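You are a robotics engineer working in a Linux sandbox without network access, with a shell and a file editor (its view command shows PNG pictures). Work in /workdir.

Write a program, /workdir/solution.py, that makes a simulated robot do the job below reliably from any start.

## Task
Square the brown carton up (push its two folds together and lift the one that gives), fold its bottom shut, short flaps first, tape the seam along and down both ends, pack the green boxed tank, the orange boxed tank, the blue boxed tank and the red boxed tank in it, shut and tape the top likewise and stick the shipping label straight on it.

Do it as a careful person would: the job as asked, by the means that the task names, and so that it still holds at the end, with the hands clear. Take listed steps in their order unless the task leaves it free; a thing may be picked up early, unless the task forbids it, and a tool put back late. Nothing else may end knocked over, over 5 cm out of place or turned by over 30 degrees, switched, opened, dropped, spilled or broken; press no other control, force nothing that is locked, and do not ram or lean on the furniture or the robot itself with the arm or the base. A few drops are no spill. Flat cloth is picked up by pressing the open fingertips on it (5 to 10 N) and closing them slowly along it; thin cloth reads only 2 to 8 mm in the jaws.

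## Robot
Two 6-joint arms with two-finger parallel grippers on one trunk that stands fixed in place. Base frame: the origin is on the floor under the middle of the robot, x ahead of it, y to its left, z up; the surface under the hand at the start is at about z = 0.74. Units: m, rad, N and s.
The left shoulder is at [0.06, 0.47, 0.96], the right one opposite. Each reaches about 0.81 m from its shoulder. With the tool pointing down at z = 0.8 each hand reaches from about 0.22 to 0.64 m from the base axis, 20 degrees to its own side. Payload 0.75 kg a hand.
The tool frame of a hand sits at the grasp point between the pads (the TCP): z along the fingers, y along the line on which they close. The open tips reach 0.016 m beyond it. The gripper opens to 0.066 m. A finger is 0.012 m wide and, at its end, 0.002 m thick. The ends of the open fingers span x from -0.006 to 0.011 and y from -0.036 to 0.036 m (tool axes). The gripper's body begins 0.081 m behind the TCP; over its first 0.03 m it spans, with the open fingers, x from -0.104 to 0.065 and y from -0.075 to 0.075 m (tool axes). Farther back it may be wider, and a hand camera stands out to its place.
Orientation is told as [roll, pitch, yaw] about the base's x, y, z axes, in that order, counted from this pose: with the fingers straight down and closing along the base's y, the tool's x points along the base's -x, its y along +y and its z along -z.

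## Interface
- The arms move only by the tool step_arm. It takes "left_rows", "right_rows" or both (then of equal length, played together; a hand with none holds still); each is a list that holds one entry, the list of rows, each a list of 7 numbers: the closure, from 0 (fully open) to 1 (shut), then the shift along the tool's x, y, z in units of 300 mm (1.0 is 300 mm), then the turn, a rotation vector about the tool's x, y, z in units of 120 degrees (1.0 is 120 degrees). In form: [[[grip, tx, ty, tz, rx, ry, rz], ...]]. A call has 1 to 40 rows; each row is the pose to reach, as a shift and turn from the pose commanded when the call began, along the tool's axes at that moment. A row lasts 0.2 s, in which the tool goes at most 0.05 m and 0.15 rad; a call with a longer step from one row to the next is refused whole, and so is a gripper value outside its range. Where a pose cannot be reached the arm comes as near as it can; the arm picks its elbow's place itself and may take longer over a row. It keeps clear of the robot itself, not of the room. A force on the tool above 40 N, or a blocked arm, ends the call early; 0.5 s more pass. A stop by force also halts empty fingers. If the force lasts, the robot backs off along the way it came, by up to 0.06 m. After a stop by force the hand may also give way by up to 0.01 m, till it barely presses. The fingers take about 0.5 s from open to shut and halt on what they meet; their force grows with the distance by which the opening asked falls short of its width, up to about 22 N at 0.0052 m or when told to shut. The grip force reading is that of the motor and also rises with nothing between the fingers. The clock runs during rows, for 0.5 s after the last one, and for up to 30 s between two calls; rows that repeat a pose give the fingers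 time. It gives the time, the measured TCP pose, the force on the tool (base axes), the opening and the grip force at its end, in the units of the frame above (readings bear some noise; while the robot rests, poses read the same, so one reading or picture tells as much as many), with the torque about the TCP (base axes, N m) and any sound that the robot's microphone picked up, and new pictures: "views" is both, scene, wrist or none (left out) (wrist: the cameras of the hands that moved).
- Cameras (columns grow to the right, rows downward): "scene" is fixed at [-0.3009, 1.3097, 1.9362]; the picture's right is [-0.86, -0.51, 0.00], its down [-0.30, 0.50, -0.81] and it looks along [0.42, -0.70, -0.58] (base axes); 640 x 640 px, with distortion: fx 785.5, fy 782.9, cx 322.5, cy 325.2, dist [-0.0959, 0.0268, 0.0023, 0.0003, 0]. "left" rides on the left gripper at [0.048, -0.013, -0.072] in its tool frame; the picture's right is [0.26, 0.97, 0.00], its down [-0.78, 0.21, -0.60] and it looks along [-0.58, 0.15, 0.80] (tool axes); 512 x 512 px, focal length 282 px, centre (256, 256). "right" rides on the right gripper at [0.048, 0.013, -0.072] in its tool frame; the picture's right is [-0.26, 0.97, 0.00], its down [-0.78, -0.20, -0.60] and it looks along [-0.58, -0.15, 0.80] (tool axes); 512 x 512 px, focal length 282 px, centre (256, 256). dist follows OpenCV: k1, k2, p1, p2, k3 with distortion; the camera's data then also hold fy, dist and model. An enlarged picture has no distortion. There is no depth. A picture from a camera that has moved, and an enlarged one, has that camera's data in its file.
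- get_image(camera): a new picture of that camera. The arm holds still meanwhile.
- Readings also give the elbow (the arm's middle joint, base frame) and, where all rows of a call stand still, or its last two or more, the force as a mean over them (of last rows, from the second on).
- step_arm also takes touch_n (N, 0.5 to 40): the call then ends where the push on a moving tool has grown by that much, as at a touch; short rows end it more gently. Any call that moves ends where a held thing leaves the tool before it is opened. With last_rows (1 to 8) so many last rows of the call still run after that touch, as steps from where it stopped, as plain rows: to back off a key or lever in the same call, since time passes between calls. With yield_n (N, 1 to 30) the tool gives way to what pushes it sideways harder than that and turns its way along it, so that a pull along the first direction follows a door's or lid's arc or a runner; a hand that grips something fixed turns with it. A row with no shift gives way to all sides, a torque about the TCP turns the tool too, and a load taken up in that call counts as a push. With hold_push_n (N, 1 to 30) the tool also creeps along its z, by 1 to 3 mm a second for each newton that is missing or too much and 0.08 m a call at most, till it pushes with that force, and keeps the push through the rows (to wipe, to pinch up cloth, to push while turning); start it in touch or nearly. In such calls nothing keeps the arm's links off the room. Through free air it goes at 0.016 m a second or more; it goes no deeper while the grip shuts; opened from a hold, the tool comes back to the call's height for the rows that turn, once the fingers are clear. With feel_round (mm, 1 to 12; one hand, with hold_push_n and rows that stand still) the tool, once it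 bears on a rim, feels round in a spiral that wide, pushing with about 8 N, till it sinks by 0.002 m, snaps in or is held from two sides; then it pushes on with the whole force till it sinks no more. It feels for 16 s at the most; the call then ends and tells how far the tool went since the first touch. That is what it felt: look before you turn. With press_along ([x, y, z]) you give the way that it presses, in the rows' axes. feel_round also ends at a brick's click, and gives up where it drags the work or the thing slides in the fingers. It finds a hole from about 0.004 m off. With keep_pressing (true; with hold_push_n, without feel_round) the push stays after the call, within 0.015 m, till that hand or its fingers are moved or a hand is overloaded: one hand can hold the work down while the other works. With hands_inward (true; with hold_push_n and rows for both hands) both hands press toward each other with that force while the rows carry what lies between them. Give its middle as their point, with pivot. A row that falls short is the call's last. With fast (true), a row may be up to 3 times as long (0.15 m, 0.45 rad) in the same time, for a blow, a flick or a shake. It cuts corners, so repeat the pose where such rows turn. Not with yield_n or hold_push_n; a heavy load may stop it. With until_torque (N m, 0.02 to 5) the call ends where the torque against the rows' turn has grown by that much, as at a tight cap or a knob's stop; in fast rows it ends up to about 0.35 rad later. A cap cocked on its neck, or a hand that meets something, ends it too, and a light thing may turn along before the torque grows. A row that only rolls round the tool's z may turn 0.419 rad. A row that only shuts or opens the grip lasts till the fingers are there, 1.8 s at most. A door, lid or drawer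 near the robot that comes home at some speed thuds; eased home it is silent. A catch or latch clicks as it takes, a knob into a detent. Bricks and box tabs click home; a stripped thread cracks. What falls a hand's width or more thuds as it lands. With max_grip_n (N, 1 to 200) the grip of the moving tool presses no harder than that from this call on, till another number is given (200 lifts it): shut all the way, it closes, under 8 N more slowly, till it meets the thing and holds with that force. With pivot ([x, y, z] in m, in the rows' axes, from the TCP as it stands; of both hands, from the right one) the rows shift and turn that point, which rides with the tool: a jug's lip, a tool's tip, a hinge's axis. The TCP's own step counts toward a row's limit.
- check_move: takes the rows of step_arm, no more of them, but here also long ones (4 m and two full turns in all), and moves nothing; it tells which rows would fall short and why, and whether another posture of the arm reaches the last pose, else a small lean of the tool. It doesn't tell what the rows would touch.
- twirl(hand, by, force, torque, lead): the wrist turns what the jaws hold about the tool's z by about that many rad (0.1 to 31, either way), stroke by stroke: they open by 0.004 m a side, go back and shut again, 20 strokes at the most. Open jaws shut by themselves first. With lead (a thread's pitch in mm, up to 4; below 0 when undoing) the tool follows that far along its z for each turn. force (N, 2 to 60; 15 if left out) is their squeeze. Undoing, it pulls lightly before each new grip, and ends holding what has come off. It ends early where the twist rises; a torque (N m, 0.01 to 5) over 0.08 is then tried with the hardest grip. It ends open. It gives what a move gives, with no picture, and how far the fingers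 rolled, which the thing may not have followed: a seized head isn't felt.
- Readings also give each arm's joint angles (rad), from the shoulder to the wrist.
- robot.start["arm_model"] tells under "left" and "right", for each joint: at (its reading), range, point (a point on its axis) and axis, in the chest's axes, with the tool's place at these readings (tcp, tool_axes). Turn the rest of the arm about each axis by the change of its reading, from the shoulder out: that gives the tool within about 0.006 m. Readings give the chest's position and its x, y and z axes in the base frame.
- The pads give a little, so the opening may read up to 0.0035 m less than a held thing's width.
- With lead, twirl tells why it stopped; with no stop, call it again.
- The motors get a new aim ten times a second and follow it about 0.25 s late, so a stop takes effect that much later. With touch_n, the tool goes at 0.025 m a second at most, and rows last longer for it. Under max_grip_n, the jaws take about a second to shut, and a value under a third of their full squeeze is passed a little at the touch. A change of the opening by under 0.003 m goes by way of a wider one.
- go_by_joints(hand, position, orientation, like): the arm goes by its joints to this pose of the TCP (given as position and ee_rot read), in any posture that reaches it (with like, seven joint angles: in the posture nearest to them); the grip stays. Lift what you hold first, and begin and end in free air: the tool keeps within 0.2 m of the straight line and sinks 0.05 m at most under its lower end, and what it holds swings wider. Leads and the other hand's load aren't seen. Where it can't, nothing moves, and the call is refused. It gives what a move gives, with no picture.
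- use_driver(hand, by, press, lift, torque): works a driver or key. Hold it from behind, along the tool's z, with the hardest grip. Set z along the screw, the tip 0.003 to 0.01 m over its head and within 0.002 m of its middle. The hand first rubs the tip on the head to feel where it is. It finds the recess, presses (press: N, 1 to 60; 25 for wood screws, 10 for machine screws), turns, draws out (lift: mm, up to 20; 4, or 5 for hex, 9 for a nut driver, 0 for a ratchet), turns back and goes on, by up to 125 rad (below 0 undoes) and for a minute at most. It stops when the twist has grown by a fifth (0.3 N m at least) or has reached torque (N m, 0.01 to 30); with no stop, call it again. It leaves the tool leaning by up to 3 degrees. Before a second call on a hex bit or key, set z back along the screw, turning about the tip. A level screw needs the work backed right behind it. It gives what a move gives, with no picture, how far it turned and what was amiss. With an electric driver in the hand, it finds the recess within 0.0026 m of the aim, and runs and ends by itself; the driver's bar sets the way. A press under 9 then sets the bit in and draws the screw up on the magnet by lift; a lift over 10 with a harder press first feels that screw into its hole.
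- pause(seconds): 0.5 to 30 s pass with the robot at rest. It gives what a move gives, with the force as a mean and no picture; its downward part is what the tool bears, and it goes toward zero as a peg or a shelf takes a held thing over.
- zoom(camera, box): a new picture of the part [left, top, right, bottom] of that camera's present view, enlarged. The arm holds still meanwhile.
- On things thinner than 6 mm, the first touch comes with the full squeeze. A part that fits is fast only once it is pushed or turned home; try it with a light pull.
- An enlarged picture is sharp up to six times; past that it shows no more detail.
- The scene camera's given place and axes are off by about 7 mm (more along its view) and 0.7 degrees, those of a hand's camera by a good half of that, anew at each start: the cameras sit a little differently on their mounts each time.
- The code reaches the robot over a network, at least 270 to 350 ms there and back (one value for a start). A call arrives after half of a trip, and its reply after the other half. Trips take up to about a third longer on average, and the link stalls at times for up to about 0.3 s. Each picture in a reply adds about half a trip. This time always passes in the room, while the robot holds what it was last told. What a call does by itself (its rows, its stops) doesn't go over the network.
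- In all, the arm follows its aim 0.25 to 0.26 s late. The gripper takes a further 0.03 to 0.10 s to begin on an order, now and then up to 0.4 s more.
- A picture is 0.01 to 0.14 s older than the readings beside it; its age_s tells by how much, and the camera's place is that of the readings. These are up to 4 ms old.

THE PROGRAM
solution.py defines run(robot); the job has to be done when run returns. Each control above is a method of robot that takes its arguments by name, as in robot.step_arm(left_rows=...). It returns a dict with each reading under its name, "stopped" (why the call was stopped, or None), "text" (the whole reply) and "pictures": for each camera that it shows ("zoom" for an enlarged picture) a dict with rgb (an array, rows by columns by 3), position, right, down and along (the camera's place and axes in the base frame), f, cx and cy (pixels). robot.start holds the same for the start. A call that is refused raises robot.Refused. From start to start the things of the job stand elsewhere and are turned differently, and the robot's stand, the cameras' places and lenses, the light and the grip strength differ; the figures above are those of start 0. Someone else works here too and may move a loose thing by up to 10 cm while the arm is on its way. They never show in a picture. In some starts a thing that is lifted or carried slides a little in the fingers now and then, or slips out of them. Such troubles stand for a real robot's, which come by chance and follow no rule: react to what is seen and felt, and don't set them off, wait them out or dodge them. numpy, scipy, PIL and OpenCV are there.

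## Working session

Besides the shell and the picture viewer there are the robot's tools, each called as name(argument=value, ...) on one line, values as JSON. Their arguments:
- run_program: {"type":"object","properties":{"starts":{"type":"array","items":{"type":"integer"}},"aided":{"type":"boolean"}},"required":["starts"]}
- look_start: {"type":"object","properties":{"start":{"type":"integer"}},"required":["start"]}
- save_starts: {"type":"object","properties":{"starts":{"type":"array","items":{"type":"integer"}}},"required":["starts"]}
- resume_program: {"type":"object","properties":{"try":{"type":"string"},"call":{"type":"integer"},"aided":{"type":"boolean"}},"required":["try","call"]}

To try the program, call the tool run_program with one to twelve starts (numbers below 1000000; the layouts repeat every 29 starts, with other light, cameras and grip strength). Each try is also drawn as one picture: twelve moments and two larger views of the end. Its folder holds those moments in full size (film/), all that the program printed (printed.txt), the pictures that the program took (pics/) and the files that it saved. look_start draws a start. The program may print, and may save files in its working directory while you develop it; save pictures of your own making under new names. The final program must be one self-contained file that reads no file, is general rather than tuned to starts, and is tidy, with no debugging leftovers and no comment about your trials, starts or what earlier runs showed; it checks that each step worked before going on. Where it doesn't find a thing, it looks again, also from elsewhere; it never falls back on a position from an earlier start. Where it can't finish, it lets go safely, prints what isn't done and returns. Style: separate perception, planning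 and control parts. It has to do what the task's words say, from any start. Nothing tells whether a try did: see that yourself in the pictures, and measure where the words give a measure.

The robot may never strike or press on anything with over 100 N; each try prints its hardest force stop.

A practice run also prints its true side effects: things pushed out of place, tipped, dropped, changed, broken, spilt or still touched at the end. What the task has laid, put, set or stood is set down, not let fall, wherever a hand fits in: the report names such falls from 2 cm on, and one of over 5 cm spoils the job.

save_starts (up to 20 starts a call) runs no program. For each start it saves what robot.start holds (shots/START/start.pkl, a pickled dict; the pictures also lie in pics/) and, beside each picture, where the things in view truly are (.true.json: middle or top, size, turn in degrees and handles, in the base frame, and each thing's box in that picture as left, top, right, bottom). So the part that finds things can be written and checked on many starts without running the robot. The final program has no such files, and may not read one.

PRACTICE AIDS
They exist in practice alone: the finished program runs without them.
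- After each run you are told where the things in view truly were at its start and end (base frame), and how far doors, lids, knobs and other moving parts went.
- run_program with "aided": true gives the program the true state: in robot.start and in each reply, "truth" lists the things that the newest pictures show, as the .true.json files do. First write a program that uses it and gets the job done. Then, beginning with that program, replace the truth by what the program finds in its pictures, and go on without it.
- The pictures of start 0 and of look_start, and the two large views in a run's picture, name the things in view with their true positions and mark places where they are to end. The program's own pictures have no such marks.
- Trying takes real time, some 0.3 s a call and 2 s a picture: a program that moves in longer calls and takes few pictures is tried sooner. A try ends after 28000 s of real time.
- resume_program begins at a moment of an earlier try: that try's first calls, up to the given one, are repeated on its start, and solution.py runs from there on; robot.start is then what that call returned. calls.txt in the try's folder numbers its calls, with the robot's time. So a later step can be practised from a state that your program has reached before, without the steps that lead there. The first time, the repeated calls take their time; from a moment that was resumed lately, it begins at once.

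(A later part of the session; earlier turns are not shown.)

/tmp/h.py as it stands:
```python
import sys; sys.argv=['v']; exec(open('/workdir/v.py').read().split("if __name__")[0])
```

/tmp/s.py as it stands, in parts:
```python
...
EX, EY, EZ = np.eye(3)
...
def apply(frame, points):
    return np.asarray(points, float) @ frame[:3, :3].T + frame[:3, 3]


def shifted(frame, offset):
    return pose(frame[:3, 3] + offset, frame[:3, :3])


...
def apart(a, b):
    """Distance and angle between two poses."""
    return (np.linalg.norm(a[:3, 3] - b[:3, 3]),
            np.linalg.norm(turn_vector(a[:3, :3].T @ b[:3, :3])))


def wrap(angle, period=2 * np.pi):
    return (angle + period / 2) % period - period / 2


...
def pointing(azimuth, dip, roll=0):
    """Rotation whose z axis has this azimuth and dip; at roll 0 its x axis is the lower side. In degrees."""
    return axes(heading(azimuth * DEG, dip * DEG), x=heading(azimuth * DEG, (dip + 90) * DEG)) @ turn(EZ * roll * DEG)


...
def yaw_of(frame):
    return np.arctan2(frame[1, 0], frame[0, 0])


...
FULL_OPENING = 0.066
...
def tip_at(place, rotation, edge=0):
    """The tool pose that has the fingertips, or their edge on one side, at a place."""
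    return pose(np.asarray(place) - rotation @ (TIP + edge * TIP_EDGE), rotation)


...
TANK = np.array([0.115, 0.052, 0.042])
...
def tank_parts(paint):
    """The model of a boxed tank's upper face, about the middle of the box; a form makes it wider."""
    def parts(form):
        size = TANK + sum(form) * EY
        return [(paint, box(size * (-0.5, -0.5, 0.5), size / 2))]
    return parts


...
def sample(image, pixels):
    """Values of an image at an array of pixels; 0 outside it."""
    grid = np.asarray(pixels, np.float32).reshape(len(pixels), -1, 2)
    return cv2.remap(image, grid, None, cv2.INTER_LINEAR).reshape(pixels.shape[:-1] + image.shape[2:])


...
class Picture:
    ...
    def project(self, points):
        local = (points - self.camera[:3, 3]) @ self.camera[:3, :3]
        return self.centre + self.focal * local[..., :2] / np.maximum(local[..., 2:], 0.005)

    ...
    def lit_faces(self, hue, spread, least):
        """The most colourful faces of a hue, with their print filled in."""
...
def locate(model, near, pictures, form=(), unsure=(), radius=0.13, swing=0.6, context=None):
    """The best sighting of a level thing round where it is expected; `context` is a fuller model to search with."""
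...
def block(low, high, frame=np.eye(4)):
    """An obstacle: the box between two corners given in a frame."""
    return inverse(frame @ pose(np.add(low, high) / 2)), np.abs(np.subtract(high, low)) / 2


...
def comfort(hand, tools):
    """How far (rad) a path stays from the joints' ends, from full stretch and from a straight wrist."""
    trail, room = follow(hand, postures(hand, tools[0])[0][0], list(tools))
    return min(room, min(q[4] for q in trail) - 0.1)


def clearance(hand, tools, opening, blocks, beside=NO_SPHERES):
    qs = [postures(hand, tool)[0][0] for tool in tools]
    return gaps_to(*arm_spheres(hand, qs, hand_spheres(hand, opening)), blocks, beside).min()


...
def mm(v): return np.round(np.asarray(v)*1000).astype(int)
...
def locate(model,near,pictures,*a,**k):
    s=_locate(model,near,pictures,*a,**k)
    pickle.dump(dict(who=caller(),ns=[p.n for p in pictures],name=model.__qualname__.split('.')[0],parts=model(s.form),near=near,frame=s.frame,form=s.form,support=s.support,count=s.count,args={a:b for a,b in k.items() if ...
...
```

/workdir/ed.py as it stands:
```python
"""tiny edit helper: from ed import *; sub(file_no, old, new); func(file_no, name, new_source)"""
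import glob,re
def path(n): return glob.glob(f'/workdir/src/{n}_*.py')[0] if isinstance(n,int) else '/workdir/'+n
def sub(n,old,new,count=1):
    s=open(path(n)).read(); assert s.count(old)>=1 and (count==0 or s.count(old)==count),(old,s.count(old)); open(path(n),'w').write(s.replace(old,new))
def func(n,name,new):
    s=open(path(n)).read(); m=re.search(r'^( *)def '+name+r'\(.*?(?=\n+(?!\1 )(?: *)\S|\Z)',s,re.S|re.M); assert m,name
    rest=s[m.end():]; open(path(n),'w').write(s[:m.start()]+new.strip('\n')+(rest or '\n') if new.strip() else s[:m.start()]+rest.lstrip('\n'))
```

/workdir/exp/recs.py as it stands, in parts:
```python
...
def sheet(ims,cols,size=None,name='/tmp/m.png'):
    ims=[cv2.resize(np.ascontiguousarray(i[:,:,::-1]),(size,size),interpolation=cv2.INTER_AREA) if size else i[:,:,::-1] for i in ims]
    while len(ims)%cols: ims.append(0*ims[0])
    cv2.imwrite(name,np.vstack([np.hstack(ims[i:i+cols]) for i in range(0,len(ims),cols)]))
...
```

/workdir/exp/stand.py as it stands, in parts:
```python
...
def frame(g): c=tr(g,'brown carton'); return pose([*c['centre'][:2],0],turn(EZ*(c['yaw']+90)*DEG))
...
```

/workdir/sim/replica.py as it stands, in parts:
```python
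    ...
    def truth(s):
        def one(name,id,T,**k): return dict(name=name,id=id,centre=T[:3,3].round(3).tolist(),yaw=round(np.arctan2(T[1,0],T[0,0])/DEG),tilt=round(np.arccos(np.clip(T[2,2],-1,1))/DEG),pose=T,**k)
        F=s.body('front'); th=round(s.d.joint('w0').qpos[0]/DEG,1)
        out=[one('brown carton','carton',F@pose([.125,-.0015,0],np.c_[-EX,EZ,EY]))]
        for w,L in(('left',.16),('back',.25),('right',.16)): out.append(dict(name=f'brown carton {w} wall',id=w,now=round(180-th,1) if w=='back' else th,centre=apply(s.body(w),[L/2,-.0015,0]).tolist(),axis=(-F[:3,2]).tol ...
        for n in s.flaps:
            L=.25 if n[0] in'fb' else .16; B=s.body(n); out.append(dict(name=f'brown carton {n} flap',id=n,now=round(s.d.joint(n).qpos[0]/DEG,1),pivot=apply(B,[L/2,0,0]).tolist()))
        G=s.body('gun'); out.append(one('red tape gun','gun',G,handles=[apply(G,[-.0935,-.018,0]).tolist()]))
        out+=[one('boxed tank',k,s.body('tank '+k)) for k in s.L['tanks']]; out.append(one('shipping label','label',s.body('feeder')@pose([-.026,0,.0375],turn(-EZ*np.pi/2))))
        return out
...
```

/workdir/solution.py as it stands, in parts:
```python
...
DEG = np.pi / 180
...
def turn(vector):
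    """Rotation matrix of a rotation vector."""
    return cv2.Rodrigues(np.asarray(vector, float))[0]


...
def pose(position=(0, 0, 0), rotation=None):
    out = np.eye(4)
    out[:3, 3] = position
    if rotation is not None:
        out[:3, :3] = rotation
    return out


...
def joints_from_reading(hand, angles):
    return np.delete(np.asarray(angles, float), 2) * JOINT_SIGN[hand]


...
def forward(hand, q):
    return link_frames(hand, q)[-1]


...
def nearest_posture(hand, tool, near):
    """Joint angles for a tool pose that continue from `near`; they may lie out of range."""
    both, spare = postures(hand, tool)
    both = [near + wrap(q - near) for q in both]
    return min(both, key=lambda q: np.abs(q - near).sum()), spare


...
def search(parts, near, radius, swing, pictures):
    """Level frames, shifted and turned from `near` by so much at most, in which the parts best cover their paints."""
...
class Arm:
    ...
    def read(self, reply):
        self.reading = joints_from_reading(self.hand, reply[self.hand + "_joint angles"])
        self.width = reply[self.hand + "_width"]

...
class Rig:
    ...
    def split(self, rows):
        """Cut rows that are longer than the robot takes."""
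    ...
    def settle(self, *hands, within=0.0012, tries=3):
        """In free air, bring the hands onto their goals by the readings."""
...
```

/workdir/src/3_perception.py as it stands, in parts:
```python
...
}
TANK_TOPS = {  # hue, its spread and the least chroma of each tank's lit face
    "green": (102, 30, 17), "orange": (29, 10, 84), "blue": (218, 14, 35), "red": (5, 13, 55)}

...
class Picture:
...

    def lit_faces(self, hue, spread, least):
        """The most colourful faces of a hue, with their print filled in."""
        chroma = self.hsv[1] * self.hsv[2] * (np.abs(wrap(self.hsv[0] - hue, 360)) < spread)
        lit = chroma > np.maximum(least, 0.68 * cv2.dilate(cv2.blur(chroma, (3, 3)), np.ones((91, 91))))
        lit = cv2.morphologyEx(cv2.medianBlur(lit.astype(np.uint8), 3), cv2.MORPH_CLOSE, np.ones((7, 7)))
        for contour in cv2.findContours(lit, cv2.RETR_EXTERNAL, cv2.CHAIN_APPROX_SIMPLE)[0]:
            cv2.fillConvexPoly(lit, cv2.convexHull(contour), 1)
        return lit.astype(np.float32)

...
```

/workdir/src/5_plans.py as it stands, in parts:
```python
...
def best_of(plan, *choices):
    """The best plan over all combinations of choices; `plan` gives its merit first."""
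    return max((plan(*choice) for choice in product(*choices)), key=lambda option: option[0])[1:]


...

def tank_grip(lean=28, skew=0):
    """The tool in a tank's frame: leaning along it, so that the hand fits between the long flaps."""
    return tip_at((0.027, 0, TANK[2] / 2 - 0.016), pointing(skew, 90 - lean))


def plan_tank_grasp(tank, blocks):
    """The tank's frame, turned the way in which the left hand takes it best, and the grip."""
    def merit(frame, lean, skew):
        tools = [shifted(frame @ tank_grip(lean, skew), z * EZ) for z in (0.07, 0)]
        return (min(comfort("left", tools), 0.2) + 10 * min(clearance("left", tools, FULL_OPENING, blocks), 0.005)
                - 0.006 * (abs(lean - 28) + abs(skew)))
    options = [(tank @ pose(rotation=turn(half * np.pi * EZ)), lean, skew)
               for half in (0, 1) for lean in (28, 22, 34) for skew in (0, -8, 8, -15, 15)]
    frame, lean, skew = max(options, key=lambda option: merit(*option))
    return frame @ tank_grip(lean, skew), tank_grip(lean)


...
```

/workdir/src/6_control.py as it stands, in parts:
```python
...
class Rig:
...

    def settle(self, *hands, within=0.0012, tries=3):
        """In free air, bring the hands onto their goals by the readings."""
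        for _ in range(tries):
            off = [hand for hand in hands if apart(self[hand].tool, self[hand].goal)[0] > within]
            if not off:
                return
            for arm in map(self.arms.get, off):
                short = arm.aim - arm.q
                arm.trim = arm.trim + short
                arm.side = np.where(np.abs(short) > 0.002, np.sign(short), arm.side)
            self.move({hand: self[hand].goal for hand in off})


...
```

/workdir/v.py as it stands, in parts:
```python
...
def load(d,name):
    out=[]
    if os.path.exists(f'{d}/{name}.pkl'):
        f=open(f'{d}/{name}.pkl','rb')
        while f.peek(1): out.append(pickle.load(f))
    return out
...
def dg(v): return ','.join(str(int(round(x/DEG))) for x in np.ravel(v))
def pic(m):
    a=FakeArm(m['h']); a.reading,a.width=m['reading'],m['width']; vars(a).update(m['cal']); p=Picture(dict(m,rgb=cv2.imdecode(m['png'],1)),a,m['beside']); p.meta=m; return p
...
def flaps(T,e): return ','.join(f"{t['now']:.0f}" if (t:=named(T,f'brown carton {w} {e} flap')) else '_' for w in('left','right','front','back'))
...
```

```bash
cd /workdir; cat > /tmp/b5.py <<'EOF'
import sys; runs=sys.argv[1:]
exec(open('/tmp/h.py').read())
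D=[]
for run in runs:
  for d in sorted(glob.glob(f'runs/{run}*')):
    src=open(d+'/solution.py').read(); J=int(re.search(r'JOBLINE=(\d+)',src).group(1)); lines=src.split('\n')
    try: R=[r for r in load(d,'rec') if 'left_width' in r]
    except Exception: continue
    k=0
    for i in range(2,len(R)):
        w=R[i]['who']
        if ':' in w and 'settle' in lines[J+int(w.split(':')[1])-1] and not w.startswith(('push_f')):
            k=k+1 if R[i-1]['who']==w else 0
            h='left' if 'left_rows' in R[i]['args'] else 'right'; row=np.array(R[i]['args'][h+'_rows'][0][-1])
            Q=[joints_from_reading(h,r[h+'_joint angles']) for r in R[i-2:i+1]]
            if abs(Q[1][4])<.3: continue
            dc=nearest_posture(h,forward(h,Q[1])@pose(row[1:4]*.3,turn(row[4:]*120*DEG)),Q[1])[0]-Q[1]
            D.append((k,dc,Q[2]-Q[1],Q[1]-Q[0]))
print(len(D)); im=np.full((840,1260,3),255,np.uint8)
for j in range(6):
    ox,oy=210+420*(j%3),210+420*(j//3); S=6000
    for t in range(-30,31,10):
        cv2.line(im,(ox+t*6,oy-200),(ox+t*6,oy+200),(220,)*3 if t else (0,0,0)); cv2.line(im,(ox-200,oy+t*6),(ox+200,oy+t*6),(220,)*3 if t else (0,0,0))
    cv2.line(im,(ox-200,oy+200),(ox+200,oy-200),(180,)*3)
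    for k,dc,dq,pq in D: cv2.circle(im,(int(ox+S*dc[j]),int(oy-S*dq[j])),2,[(0,0,255),(0,160,0),(255,0,0)][min(k,2)],-1)
cv2.imwrite('/tmp/m.png',im); pickle.dump(D,open('/tmp/settle.pkl','wb'))
EOF
python3 /tmp/b5.py 060 061 062
```

```text
691
```

View /tmp/m.png

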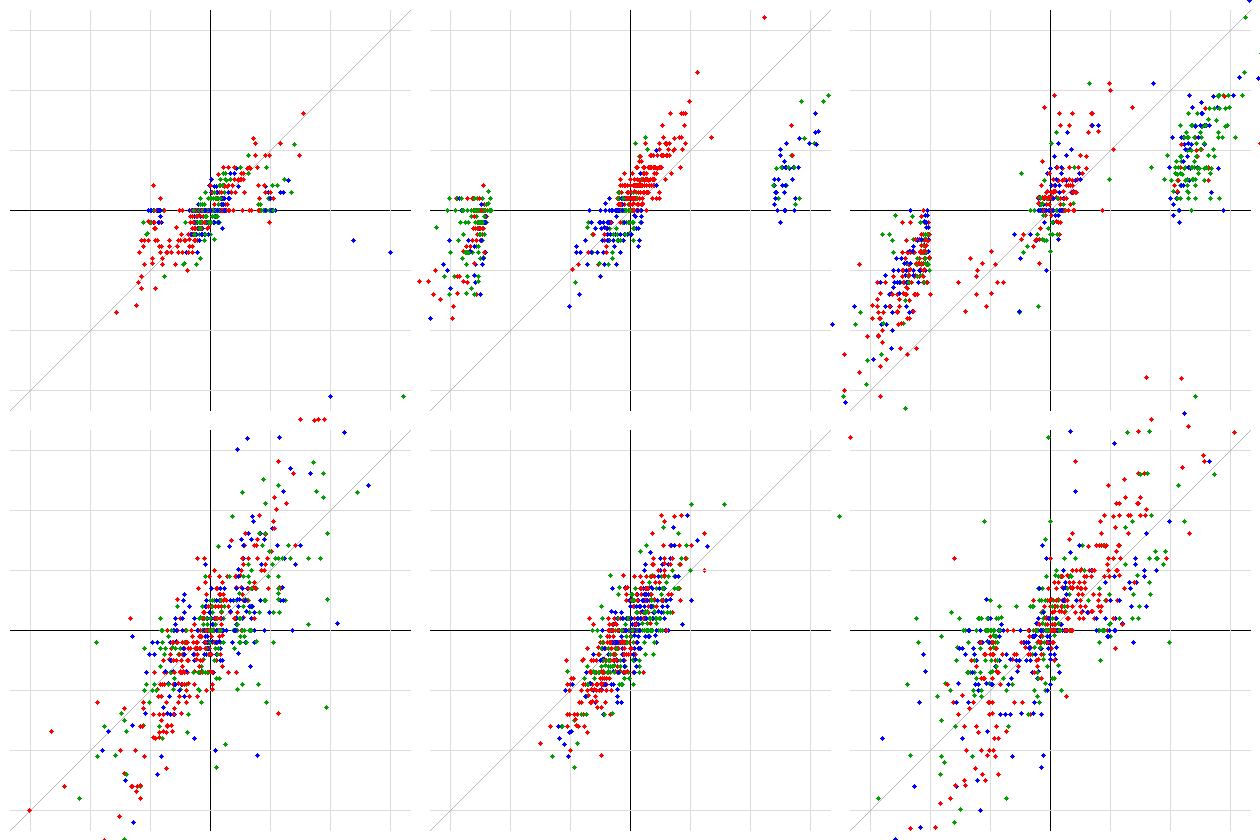

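```bash
cd /workdir; cat > /tmp/e3.py <<'EOF'
from ed import *
sub(6,'def settle(self, *hands, within=0.0012, tries=3):','def settle(self, *hands, within=0.0015, tries=3):')
sub(6,'arm.trim = arm.trim + short\n','arm.trim = arm.trim + 0.55 * short\n')
sub(6,'np.abs(short) > 0.002, np.sign','np.abs(short) > 0.003, np.sign')
func(5,'tank_grip','''def tank_grip(lean=28):
    """The tool in a tank's frame: leaning along it, so that the hand fits between the long flaps."""
    return tip_at((0.027, 0, TANK[2] / 2 - 0.016), pointing(0, 90 - lean))
''')
func(5,'plan_tank_grasp','''def plan_tank_grasp(tank, blocks):
    """The pose in which the left hand takes a tank best, from either end, and the grip."""
    def plan(half, lean):
        tool = tank @ pose(rotation=turn(half * np.pi * EZ)) @ tank_grip(lean)
        way = [shifted(tool, 0.07 * EZ), tool]
        return (min(comfort("left", way), 0.13) + 10 * min(clearance("left", way, FULL_OPENING, blocks), 0.005)
                - 0.005 * abs(lean - 28)), tool, tank_grip(lean)
    return best_of(plan, (0, 1), (28, 22, 34, 16, 10))
''')
EOF
PYTHONPATH=. python3 /tmp/e3.py; ./lint.py; cat > /tmp/b6.py <<'EOF'
exec(open('/tmp/h.py').read())
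from collections import Counter
rng=np.random.default_rng(0); C=Counter(); W=[]
for i in range(500):
    tank=pose((rng.uniform(.29,.68),rng.uniform(.1,.46),.761),turn(rng.uniform(-90,90)*DEG*EZ))
    tool_,grip=plan_tank_grasp(tank,[block((2,2,0),(3,3,1))]); lean=round(np.arccos(-grip[2,2])/DEG); c=comfort('left',[shifted(tool_,.07*EZ),tool_]); C[lean]+=1
    if c<.08: W.append(f'{mm(tank[:2,3])}/{dg(yaw_of(tank))} l{lean} c{c:.2f}')
print(C,W)
# cache of tank sightings
S=[]
for d in sorted(glob.glob('runs/059*')+glob.glob('runs/06[012]*')):
    try: M={m['n']:m for m in load(d,'meta')}; SS=load(d,'seen')
    except Exception: continue
    for s in SS:
        if s['name']=='tank_parts' and s['ns']: S.append((d[5:],s,[M[n] for n in s['ns']]))
pickle.dump(S,open('/tmp/tankseen.pkl','wb')); print(len(S))
seen=set()
for d,s,ms in S:
    if d not in seen:
        seen.add(d); raw=cv2.imdecode(ms[-1]['png'],1); p=pic(ms[-1]); F=s['frame']
        ring=apply(F,np.array([(x,y,-.021) for x in np.linspace(-.09,.09,9) for y in(-.06,.06)])); v=sample(raw.astype(np.float32),p.project(ring)).max(axis=1)
        print(d,np.percentile(v,[50,90]).round(),f'{(raw.max(axis=2)>250).mean():.2f}',end=' | ')
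EOF
python3 /tmp/b6.py
```

```text
unused: set()
search unused {'merit'}
2103 lines; longest 149 ; over 140: 4
Counter({28: 439, 34: 32, 22: 18, 16: 8, 10: 3}) ['655,394/-90 l28 c0.04', '624,112/41 l34 c-0.45', '637,182/22 l34 c0.06', '660,266/46 l34 c-0.06', '654,141/41 l34 c-0.50', '652,448/-87 l28 c0.07', '658,146/66 l28 c-0.77', '678,214/-57 l34 c-0.00', '631,270/74 l22 c-0.06', '670,281/46 l34 c-0.07', '646,271/65 l28 c-0.16', '658,172/2 l34 c0.05', '676,195/60 l28 c-0.68', '669,423/83 l28 c-0.16', '668,126/51 l28 c-0.88', '661,111/-78 l34 c-0.38', '663,358/74 l28 c-0.16', '620,149/45 l34 c-0.24', '608,132/74 l34 c-0.21', '645,245/58 l28 c-0.16', '639,181/-84 l34 c-0.09', '619,101/30 l34 c-0.31', '589,218/64 l28 c0.07', '657,298/76 l28 c-0.21', '618,240/57 l28 c0.04', '630,226/78 l28 c-0.16', '660,212/46 l34 c-0.23', '614,243/66 l22 c0.01', '644,105/19 l34 c-0.31', '667,223/58 l28 c-0.45', '291,420/-30 l28 c0.08', '609,189/65 l28 c-0.16', '664,159/-74 l34 c-0.18', '596,103/21 l34 c-0.08', '670,129/-64 l34 c-0.23', '676,188/-83 l34 c-0.31', '666,113/56 l28 c-1.01', '651,405/85 l22 c0.03', '643,250/49 l34 c-0.02', '679,128/37 l34 c-0.72', '668,196/29 l34 c-0.18', '586,153/67 l28 c-0.16', '660,166/60 l28 c-0.70', '626,104/-55 l34 c0.05', '607,131/66 l28 c-0.36']
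324
059_start0 [122. 233.] 0.06 | 059_start10 [204. 216.] 0.14 | 059_start12 [144. 151.] 0.00 | 059_start14 [150. 174.] 0.01 | 059_start15 [168. 177.] 0.02 | 059_start18 [ 68. 168.] 0.02 | 059_start3 [159. 180.] 0.01 | 059_start4 [219. 236.] 0.02 | 060_start0 [114. 234.] 0.06 | 060_start12 [144. 150.] 0.00 | 060_start13 [110. 143.] 0.00 | 060_start14 [141. 173.] 0.01 | 060_start16 [161. 184.] 0.01 | 060_start17 [180. 201.] 0.04 | 060_start18 [ 68. 167.] 0.01 | 060_start3 [158. 180.] 0.01 | 060_start4 [219. 237.] 0.02 | 061_start18 [ 68. 168.] 0.02 | 061_start30 [147. 171.] 0.01 | 061_start31 [113. 167.] 0.00 | 061_start32 [133. 160.] 0.00 | 061_start34 [151. 178.] 0.01 | 061_start35 [144. 159.] 0.00 | 061_start36 [187. 201.] 0.06 | 061_start37 [152. 165.] 0.01 | 061_start38 [127. 168.] 0.01 | 061_start39 [168. 184.] 0.10 | 061_start40 [ 77. 175.] 0.02 | 061_start45 [115. 137.] 0.00 | 062_start42 [127. 147.] 0.00 | 062_start44 [206. 214.] 0.11 | 062_start46 [153. 174.] 0.02 | 062_start59 [169. 192.] 0.01 | 062_start60 [132. 199.] 0.00 | 062_start65 [132. 148.] 0.01 | 062_start67 [121. 172.] 0.00 | 062_start69 [141. 173.] 0.00 | 062_start74 [135. 153.] 0.01 | 
```

```bash
cd /workdir; cat > /tmp/b7.py <<'EOF'
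exec(open('/tmp/h.py').read())
L=pickle.load(open('/tmp/tanks.pkl','rb'))
for n,ts in sorted(L.items()): print(n,*[f"{mm(c[:2])}/{y:.0f}:{np.linalg.norm(np.subtract(c[:2],(.06,.47))):.3f}" for c,y in ts])
for run in('060_start13','061_start34'):
    last=None
    for r in load('runs/'+run,'rec'):
        ts=[t for t in r.get('truth') or [] if t['name']=='boxed tank' and t['centre'][1]>.1 and t['centre'][2]<.763]
        if len(ts) and last is not None:
            for t in ts:
                if min(np.linalg.norm(np.subtract(t['centre'],u)) for u in last)>.02: print(run,r['n'],r['who'],mm(t['centre']),t['yaw']); last.append(t['centre'])
        elif len(ts)==4: last=[t['centre'] for t in ts]
EOF
python3 /tmp/b7.py
```

```text
0 350,275/3:0.349 320,394/75:0.271 482,330/173:0.445 459,461/29:0.399
1 417,205/3:0.445 393,326/123:0.363 580,212/-79:0.580 534,356/113:0.488
2 369,257/-93:0.375 403,398/-126:0.350 480,229/-20:0.484 527,382/98:0.475
3 407,259/3:0.406 392,397/-83:0.340 561,280/2:0.536 502,407/-58:0.446
4 482,366/4:0.435 368,331/84:0.338 437,182/-2:0.474 547,270/2:0.526
5 360,294/-15:0.348 354,436/13:0.296 508,273/-9:0.489 491,422/113:0.434
6 374,346/-15:0.338 493,450/-168:0.433 520,259/-34:0.506 547,370/2:0.497
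7 350,275/3:0.349 305,422/118:0.250 497,275/-3:0.479 497,370/2:0.448
8 431,225/111:0.445 407,370/93:0.361 564,234/20:0.557 511,363/-92:0.464
9 350,275/3:0.349 350,370/-2:0.307 497,275/-3:0.479 494,432/137:0.436
10 363,107/116:0.473 339,251/113:0.355 510,85/-20:0.592 501,210/-116:0.512
11 350,225/3:0.380 344,394/19:0.294 457,230/-84:0.464 524,378/100:0.473
12 418,271/143:0.410 490,406/14:0.435 569,293/-171:0.539 632,414/84:0.575
13 368,202/86:0.408 347,344/31:0.313 499,198/163:0.516 463,340/-90:0.423
14 346,295/71:0.335 351,457/101:0.291 470,277/11:0.453 517,433/-92:0.458
15 406,229/169:0.422 364,344/10:0.329 547,175/-3:0.569 512,340/-6:0.470
16 357,273/-12:0.356 366,408/89:0.312 498,264/5:0.484 497,388/-107:0.445
17 338,277/-7:0.338 332,389/172:0.284 479,264/-25:0.467 476,402/106:0.422
18 314,117/139:0.435 350,261/-52:0.357 487,116/8:0.555 500,227/-97:0.503
060_start13 49 set_tank_down:509 346,243,761 -1.0
060_start13 52 take_tank:487 463,185,761 165.0
060_start13 61 set_tank_down:509 498,229,762 179.0
061_start34 281 take_tank:498 352,410,761 12.0
061_start34 282 take_tank:499 349,374,761 11.0
```

```bash
cd /workdir; cat > /tmp/b8.py <<'EOF'
import sys; A=sys.argv[1:]
exec(open('/tmp/h.py').read())
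S=pickle.load(open('/tmp/tankseen.pkl','rb')); ims=[]; out=[]; done=set()
for d,s,ms in S:
    if s['support']>float(A[0]): continue
    paint=s['parts'][0][0]; P=[pic(m) for m in ms]; z=locate(tank_parts(paint),s['near'],P,**s['args'])
    t=min([t for m in ms for t in m['truth'] if t['name']=='boxed tank'],key=lambda t:np.linalg.norm(t['centre']-z.frame[:3,3]))
    out.append(z.support)
    if z.support<.8 or s['support']<.8 or apart(z.frame,s['frame'])[0]>.003: print(d,ms[-1]['n'],s['who'],paint,f"{s['support']:.2f}/{s['count']} -> {z.support:.2f}/{z.count}",mm(z.frame[:2,3]-t['centre'][:2]),f"{wrap(yaw_of(z.frame)/DEG-t['yaw'],180):.0f}")
    if z.support<float(A[1]) and (d[9:],paint) not in done:
        done.add((d[9:],paint))
        for p in P[-2:]:
            c=p.project(apply(z.frame,.021*EZ)).astype(int); pad=lambda im:np.pad(im,((300,300),(300,300),(0,0)))[c[1]+225:c[1]+375,c[0]+225:c[0]+375]
            im=np.vstack([pad(p.raw),pad(np.dstack([p.paint(paint)*255]*3).astype(np.uint8))])
            if im.shape[:2]==(300,150): ims.append(cv2.putText(im,d[9:],(2,12),0,.45,(255,255,0)))
print(np.percentile(out,[0,1,5,25,50]))
if ims: sheet(ims[:24],min(len(ims),8))
EOF
python3 /tmp/b8.py .8 .72
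```

```text
059_start0 33 survey:108 orange 0.60/71 -> 0.60/71 -7,0 1
059_start10 33 survey:108 green 0.79/90 -> 0.79/90 7,-1 -2
059_start10 33 survey:108 orange 0.67/84 -> 0.67/84 7,-1 1
059_start10 49 take_tank:449 red 0.60/39 -> 0.60/39 3,-2 0
059_start10 73 take_tank:449 blue 0.77/46 -> 0.77/46 2,1 -1
059_start10 343 take_tank:449 blue 0.77/51 -> 0.77/51 4,-1 -0
059_start10 355 take_tank:449 blue 0.77/56 -> 0.77/56 4,-1 0
059_start10 373 take_tank:449 red 0.77/49 -> 0.77/49 4,-2 0
059_start15 33 survey:108 green 0.71/87 -> 0.71/87 0,-1 -0
059_start15 33 survey:108 orange 0.39/51 -> 0.39/51 19,1 -1
059_start15 39 find:64 orange 0.75/43 -> 0.75/43 1,-1 -1
059_start4 33 survey:108 orange 0.80/105 -> 0.80/105 -1,3 0
059_start4 332 take_tank:449 red 0.76/47 -> 0.76/47 -4,2 0
060_start0 33 survey:113 orange 0.60/73 -> 0.60/73 -6,0 1
060_start13 33 survey:113 orange 0.49/68 -> 0.49/68 3,3 -1
060_start13 39 find:69 orange 0.61/36 -> 0.61/36 3,3 -0
060_start13 305 take_tank:488 orange 0.74/46 -> 0.74/46 0,0 0
060_start13 328 take_tank:488 blue 0.72/51 -> 0.72/51 1,2 1
060_start13 347 take_tank:488 red 0.73/48 -> 0.73/48 2,0 -1
060_start16 33 survey:113 green 0.66/77 -> 0.66/77 -2,4 -3
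060_start16 33 survey:113 orange 0.65/89 -> 0.65/89 -3,2 0
060_start16 39 take_tank:488 green 0.74/54 -> 0.74/54 -3,3 -0
060_start16 52 take_tank:488 blue 0.72/47 -> 0.72/47 -6,2 -0
060_start17 33 survey:113 orange 0.58/75 -> 0.58/75 7,-2 -0
060_start4 33 survey:113 orange 0.77/100 -> 0.77/100 -2,4 0
060_start4 273 take_tank:488 green 0.74/53 -> 0.74/53 -6,3 1
060_start4 338 take_tank:488 red 0.73/51 -> 0.73/51 -4,4 0
061_start18 33 survey:120 orange 0.76/103 -> 0.76/103 3,2 -0
061_start32 55 take_tank:499 green 0.76/53 -> 0.76/53 0,-1 1
061_start34 33 survey:120 orange 0.69/92 -> 0.69/92 1,2 0
061_start34 284 take_tank:499 orange 0.72/48 -> 0.72/48 -1,2 0
061_start34 329 take_tank:499 red 0.71/53 -> 0.71/53 0,5 1
061_start35 33 survey:120 green 0.66/93 -> 0.66/93 -7,2 -0
061_start35 358 take_tank:499 red 0.80/70 -> 0.80/70 -7,2 0
061_start36 33 survey:120 orange 0.50/62 -> 0.50/62 -6,1 -1
061_start36 39 find:69 orange 0.24/13 -> 0.24/13 26,-59 0
061_start37 33 survey:120 orange 0.72/97 -> 0.72/97 -7,1 1
061_start37 315 take_tank:499 orange 0.71/52 -> 0.71/52 -11,0 0
061_start37 338 take_tank:499 blue 0.75/57 -> 0.75/57 -10,1 1
061_start37 361 take_tank:499 red 0.71/50 -> 0.71/50 -11,1 -0
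061_start38 33 survey:120 orange 0.72/103 -> 0.72/103 7,-1 1
061_start39 33 survey:120 orange 0.64/88 -> 0.64/88 7,0 0
061_start39 39 take_tank:499 orange 0.75/63 -> 0.75/63 4,0 0
061_start39 79 take_tank:499 blue 0.79/64 -> 0.79/64 3,0 0
061_start39 326 take_tank:499 orange 0.78/60 -> 0.78/60 4,0 0
061_start39 346 take_tank:499 blue 0.78/68 -> 0.78/68 3,-1 0
061_start39 367 take_tank:499 red 0.69/56 -> 0.69/56 3,0 -0
061_start40 33 survey:120 orange 0.60/77 -> 0.60/77 1,-3 -0
061_start45 33 survey:120 green 0.75/86 -> 0.75/86 -4,4 -2
061_start45 33 survey:120 orange 0.60/80 -> 0.60/80 -4,2 1
061_start45 53 take_tank:499 blue 0.73/47 -> 0.73/47 -7,1 -0
062_start42 33 survey:120 orange 0.44/64 -> 0.44/64 3,3 0
062_start42 39 find:69 orange 0.79/50 -> 0.79/50 3,1 -1
062_start42 33 survey:120 blue 0.76/58 -> 0.76/58 0,6 0
062_start42 52 take_tank:507 blue 0.79/64 -> 0.79/64 0,3 1
062_start42 337 take_tank:507 blue 0.74/66 -> 0.74/66 0,2 1
062_start42 359 take_tank:507 red 0.70/54 -> 0.70/54 2,0 -0
062_start44 33 survey:120 green 0.58/72 -> 0.58/72 -2,0 -0
062_start44 33 survey:120 orange 0.30/39 -> 0.30/39 0,-1 -3
062_start44 39 find:69 orange 0.42/23 -> 0.42/23 -1,-1 -0
062_start44 41 find:69 orange 0.45/54 -> 0.45/54 -1,-2 -0
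062_start44 43 find:69 orange 0.30/52 -> 0.30/52 -1,-1 -2
062_start44 45 find:69 orange 0.34/61 -> 0.34/61 -1,-1 -2
062_start46 33 survey:120 orange 0.59/79 -> 0.59/79 6,-2 -0
062_start60 33 survey:120 green 0.80/101 -> 0.80/101 6,5 0
062_start65 33 survey:120 orange 0.74/92 -> 0.74/92 -5,2 -1
062_start67 33 survey:120 orange 0.80/114 -> 0.80/114 6,0 1
062_start69 33 survey:120 orange 0.55/73 -> 0.55/73 1,-1 -1
062_start74 33 survey:120 green 0.75/89 -> 0.75/89 -3,4 -2
062_start74 33 survey:120 orange 0.64/89 -> 0.64/89 -3,2 1
062_start74 39 take_tank:507 green 0.75/58 -> 0.75/58 -3,3 -0
062_start74 52 take_tank:507 blue 0.72/48 -> 0.72/48 -6,0 -0
062_start74 321 take_tank:507 green 0.76/55 -> 0.76/55 -3,4 -0
062_start74 346 take_tank:507 orange 0.71/47 -> 0.71/47 -5,4 0
062_start74 372 take_tank:507 blue 0.72/51 -> 0.72/51 -5,1 0
062_start74 397 take_tank:507 red 0.70/50 -> 0.70/50 -4,-1 -0
[0.2364 0.2841 0.3777 0.6085 0.7174]
```

View /tmp/m.png

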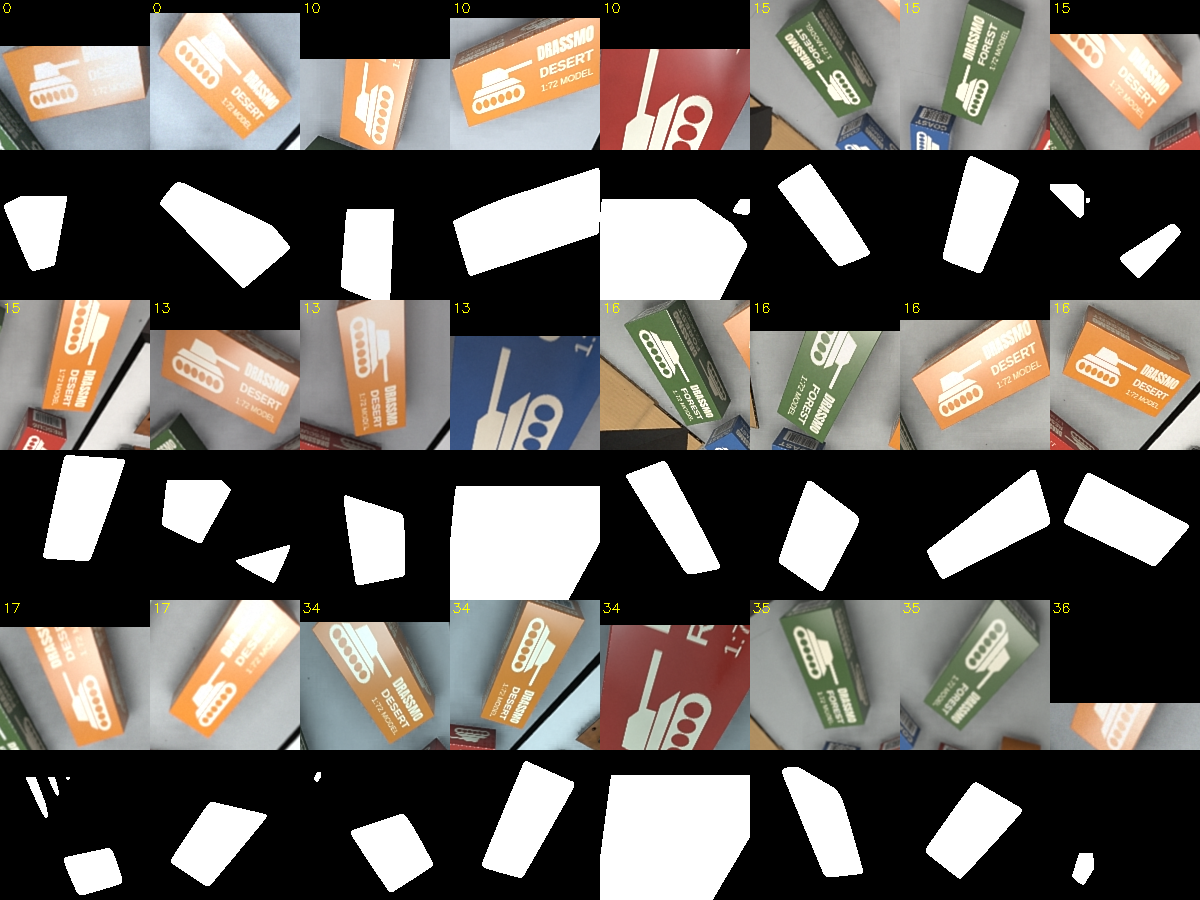

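```bash
cd /workdir; cat > /tmp/e4.py <<'EOF'
from ed import *
sub(3,'''        """The most colourful faces of a hue, with their print filled in."""
        chroma = self.hsv[1] * self.hsv[2] * (np.abs(wrap(self.hsv[0] - hue, 360)) < spread)
        lit = chroma > np.maximum(least, 0.68 * cv2.dilate(cv2.blur(chroma, (3, 3)), np.ones((91, 91))))
        lit = cv2.morphologyEx(cv2.medianBlur(lit.astype(np.uint8), 3), cv2.MORPH_CLOSE, np.ones((7, 7)))
''','''        """The most colourful faces of a hue, with their print and their glare filled in."""
        off, value, chroma = np.abs(wrap(self.hsv[0] - hue, 360)), self.hsv[2], self.hsv[1] * self.hsv[2]
        pure = chroma * (off < spread)
        core = cv2.medianBlur(np.uint8(pure > np.maximum(least, 0.68 * cv2.dilate(cv2.blur(pure, (3, 3)), np.ones((91, 91))))), 3)
        brighter = value * cv2.blur(np.float32(core), (151, 151)) > 0.96 * cv2.blur(value * core, (151, 151)) + 0.01
        glare = brighter & ((off < 2 * spread) & (chroma > min(least, 28)) | (self.raw.max(axis=2) > 250))
        blobs = cv2.connectedComponents(cv2.medianBlur(core | glare, 3))[1]
        faces = np.bincount(blobs.ravel(), core.ravel()) > 0.04 * np.bincount(blobs.ravel())
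        lit = cv2.morphologyEx(core | faces[blobs], cv2.MORPH_CLOSE, np.ones((7, 7)))
''')
EOF
PYTHONPATH=. python3 /tmp/e4.py; sed -i 's/if z.support<.8 or s\[.support.\]<.8 or/if z.support<min(.8,s["support"]-.03) or z.support<.72 or s["support"]<.56 or/' /tmp/b8.py; python3 /tmp/b8.py 1.1 .72
```

```text
059_start0 33 survey:108 red 0.99/101 -> 0.70/71 -8,0 1
059_start10 49 take_tank:449 red 0.60/39 -> 0.65/42 3,-2 0
059_start15 33 survey:108 orange 0.39/51 -> 0.72/95 0,-2 1
060_start0 33 survey:113 red 0.99/101 -> 0.67/68 -7,1 1
060_start0 328 take_tank:488 red 0.99/93 -> 0.56/57 10,10 0
060_start13 33 survey:113 orange 0.49/68 -> 0.72/102 4,3 -1
060_start16 33 survey:113 green 0.66/77 -> 0.69/80 -2,3 -0
060_start16 33 survey:113 orange 0.65/89 -> 0.69/94 -2,2 0
061_start34 284 take_tank:499 orange 0.72/48 -> 0.72/48 -1,2 0
061_start34 329 take_tank:499 red 0.71/53 -> 0.71/53 0,5 1
061_start35 33 survey:120 green 0.66/93 -> 0.70/97 -5,2 0
061_start35 313 take_tank:499 orange 0.97/91 -> 0.38/35 -7,2 1
061_start36 33 survey:120 orange 0.50/62 -> 0.95/116 -5,2 0
061_start36 39 find:69 orange 0.24/13 -> 0.19/12 49,-6 88
061_start37 315 take_tank:499 orange 0.71/52 -> 0.71/52 -11,0 0
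061_start37 361 take_tank:499 red 0.71/50 -> 0.71/50 -11,1 -0
061_start39 367 take_tank:499 red 0.69/56 -> 0.69/56 3,0 -0
062_start42 33 survey:120 orange 0.44/64 -> 0.58/84 3,3 0
062_start42 359 take_tank:507 red 0.70/54 -> 0.71/55 2,0 -0
062_start44 33 survey:120 green 0.58/72 -> 0.71/88 0,-1 -0
062_start44 33 survey:120 orange 0.30/39 -> 0.58/76 0,-3 -0
062_start44 39 find:69 orange 0.42/23 -> 0.83/44 -1,0 -1
062_start44 41 find:69 orange 0.45/54 -> 0.77/92 0,-2 0
062_start44 43 find:69 orange 0.30/52 -> 0.68/118 -1,-2 1
062_start44 45 find:69 orange 0.34/61 -> 0.68/121 1,-1 0
062_start69 33 survey:120 orange 0.55/73 -> 0.83/109 3,-1 -1
062_start74 346 take_tank:507 orange 0.71/47 -> 0.71/47 -5,4 0
062_start74 397 take_tank:507 red 0.70/50 -> 0.72/51 -4,-1 -0
[0.1935 0.5805 0.7122 0.8808 0.9742]
```

View /tmp/m.png

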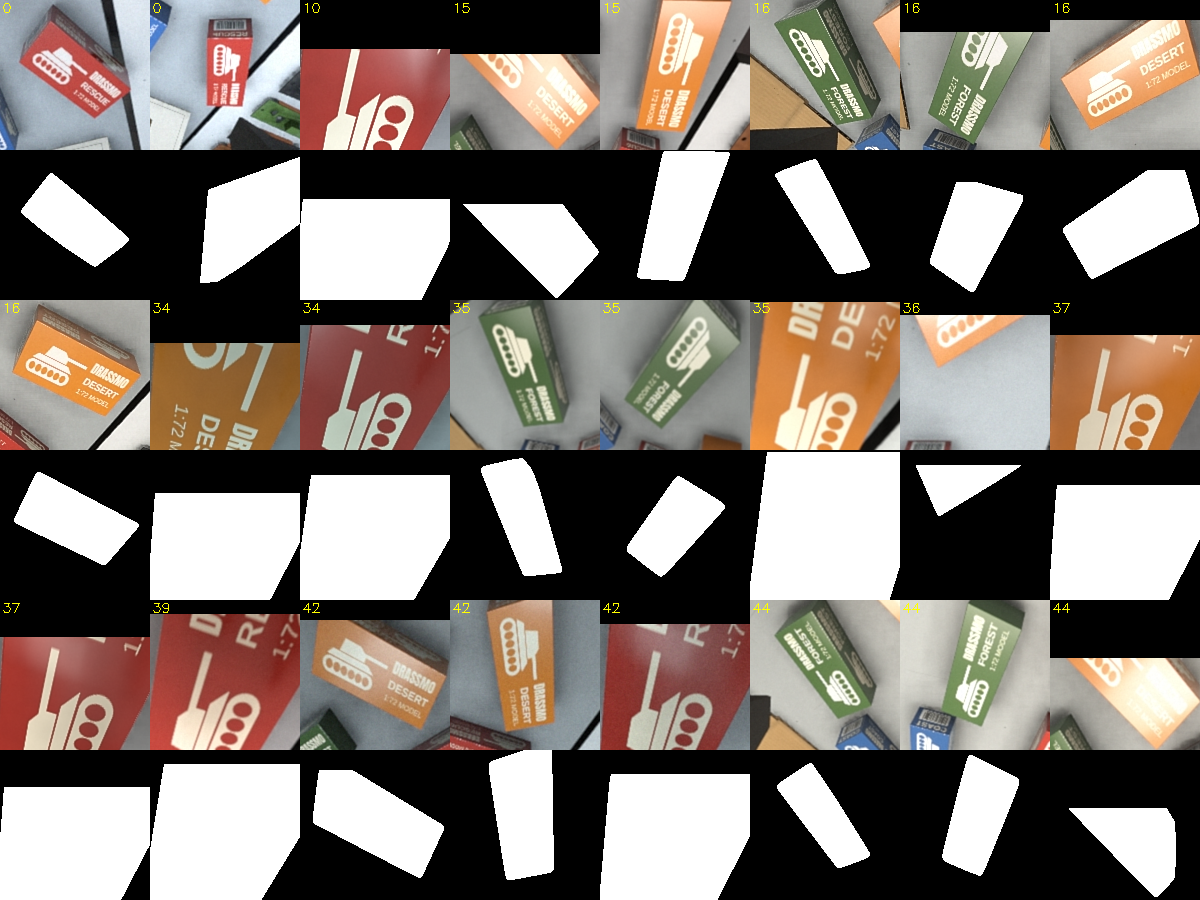

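```bash
cd /workdir; PYTHONPATH=. python3 - <<'EOF'
from ed import *
sub(3,'glare = brighter & ((off < 2 * spread) & (chroma > min(least, 28)) | (self.raw.max(axis=2) > 250))','glare = brighter & (off < spread + 14) & (chroma > palest)')
sub(3,'def lit_faces(self, hue, spread, least):','def lit_faces(self, hue, spread, least, palest):')
sub(3,'''TANK_TOPS = {  # hue, its spread and the least chroma of each tank's lit face
    "green": (102, 30, 17), "orange": (29, 10, 84), "blue": (218, 14, 35), "red": (5, 13, 55)}''','''TANK_TOPS = {  # hue, its spread, and the least chroma of each tank's lit face, without and with glare
    "green": (102, 30, 17, 12), "orange": (29, 10, 84, 16), "blue": (218, 14, 35, 35), "red": (5, 13, 55, 40)}''')
EOF
python3 /tmp/b8.py 1.1 .68; cp /tmp/m.png /tmp/m1.png; ./v.py fits 062:74 'take_tank' 300 4
```

```text
059_start10 49 take_tank:449 red 0.60/39 -> 0.65/42 3,-2 0
059_start15 33 survey:108 orange 0.39/51 -> 0.72/95 0,-2 1
060_start13 33 survey:113 orange 0.49/68 -> 0.72/102 4,3 -1
060_start16 33 survey:113 orange 0.65/89 -> 0.68/93 -2,2 0
061_start34 284 take_tank:499 orange 0.72/48 -> 0.72/48 -1,2 0
061_start34 329 take_tank:499 red 0.71/53 -> 0.71/53 0,5 1
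061_start36 33 survey:120 orange 0.50/62 -> 0.95/117 -5,2 0
061_start36 39 find:69 orange 0.24/13 -> 0.19/12 49,-6 88
061_start37 315 take_tank:499 orange 0.71/52 -> 0.71/52 -11,0 0
061_start39 367 take_tank:499 red 0.69/56 -> 0.69/56 3,0 -0
062_start42 33 survey:120 orange 0.44/64 -> 0.58/84 3,3 0
062_start42 359 take_tank:507 red 0.70/54 -> 0.70/54 2,0 -0
062_start44 33 survey:120 green 0.58/72 -> 0.69/86 0,-1 -0
062_start44 33 survey:120 orange 0.30/39 -> 0.49/64 0,-3 -0
062_start44 39 find:69 orange 0.42/23 -> 0.58/31 -1,0 -2
062_start44 41 find:69 orange 0.45/54 -> 0.66/79 0,-3 1
062_start44 43 find:69 orange 0.30/52 -> 0.47/82 0,-3 1
062_start44 45 find:69 orange 0.34/61 -> 0.46/82 1,-1 -3
062_start65 33 survey:120 red 1.00/90 -> 0.76/69 -10,2 0
062_start69 33 survey:120 orange 0.55/73 -> 0.84/111 3,-1 -1
062_start74 346 take_tank:507 orange 0.71/47 -> 0.71/47 -5,4 0
062_start74 397 take_tank:507 red 0.70/50 -> 0.72/51 -4,-1 -0
[0.1935 0.5094 0.7185 0.8889 0.9795]
74 39 tank_ 0.75/58 354,276,760 -12 0 | true d-3,3,-1 -0
74 52 tank_ 0.72/48 492,264,760 5 0 | true d-6,0,-1 -0
74 321 tank_ 0.76/55 356,300,760 -8 0 | true d-3,4,-1 -0
74 323 tank_ 0.89/70 355,298,760 -8 0 | true d-4,2,-1 0
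74 346 tank_ 0.71/47 361,412,761 -91 0 | true d-5,4,0 0
74 370 tank_ 0.80/37 513,278,760 3 0 | true d-4,3,-1 0
74 372 tank_ 0.72/51 512,276,760 3 0 | true d-5,1,-1 0
74 397 tank_ 0.70/50 493,387,761 73 0 | true d-4,-1,0 -0
8 pictures
```

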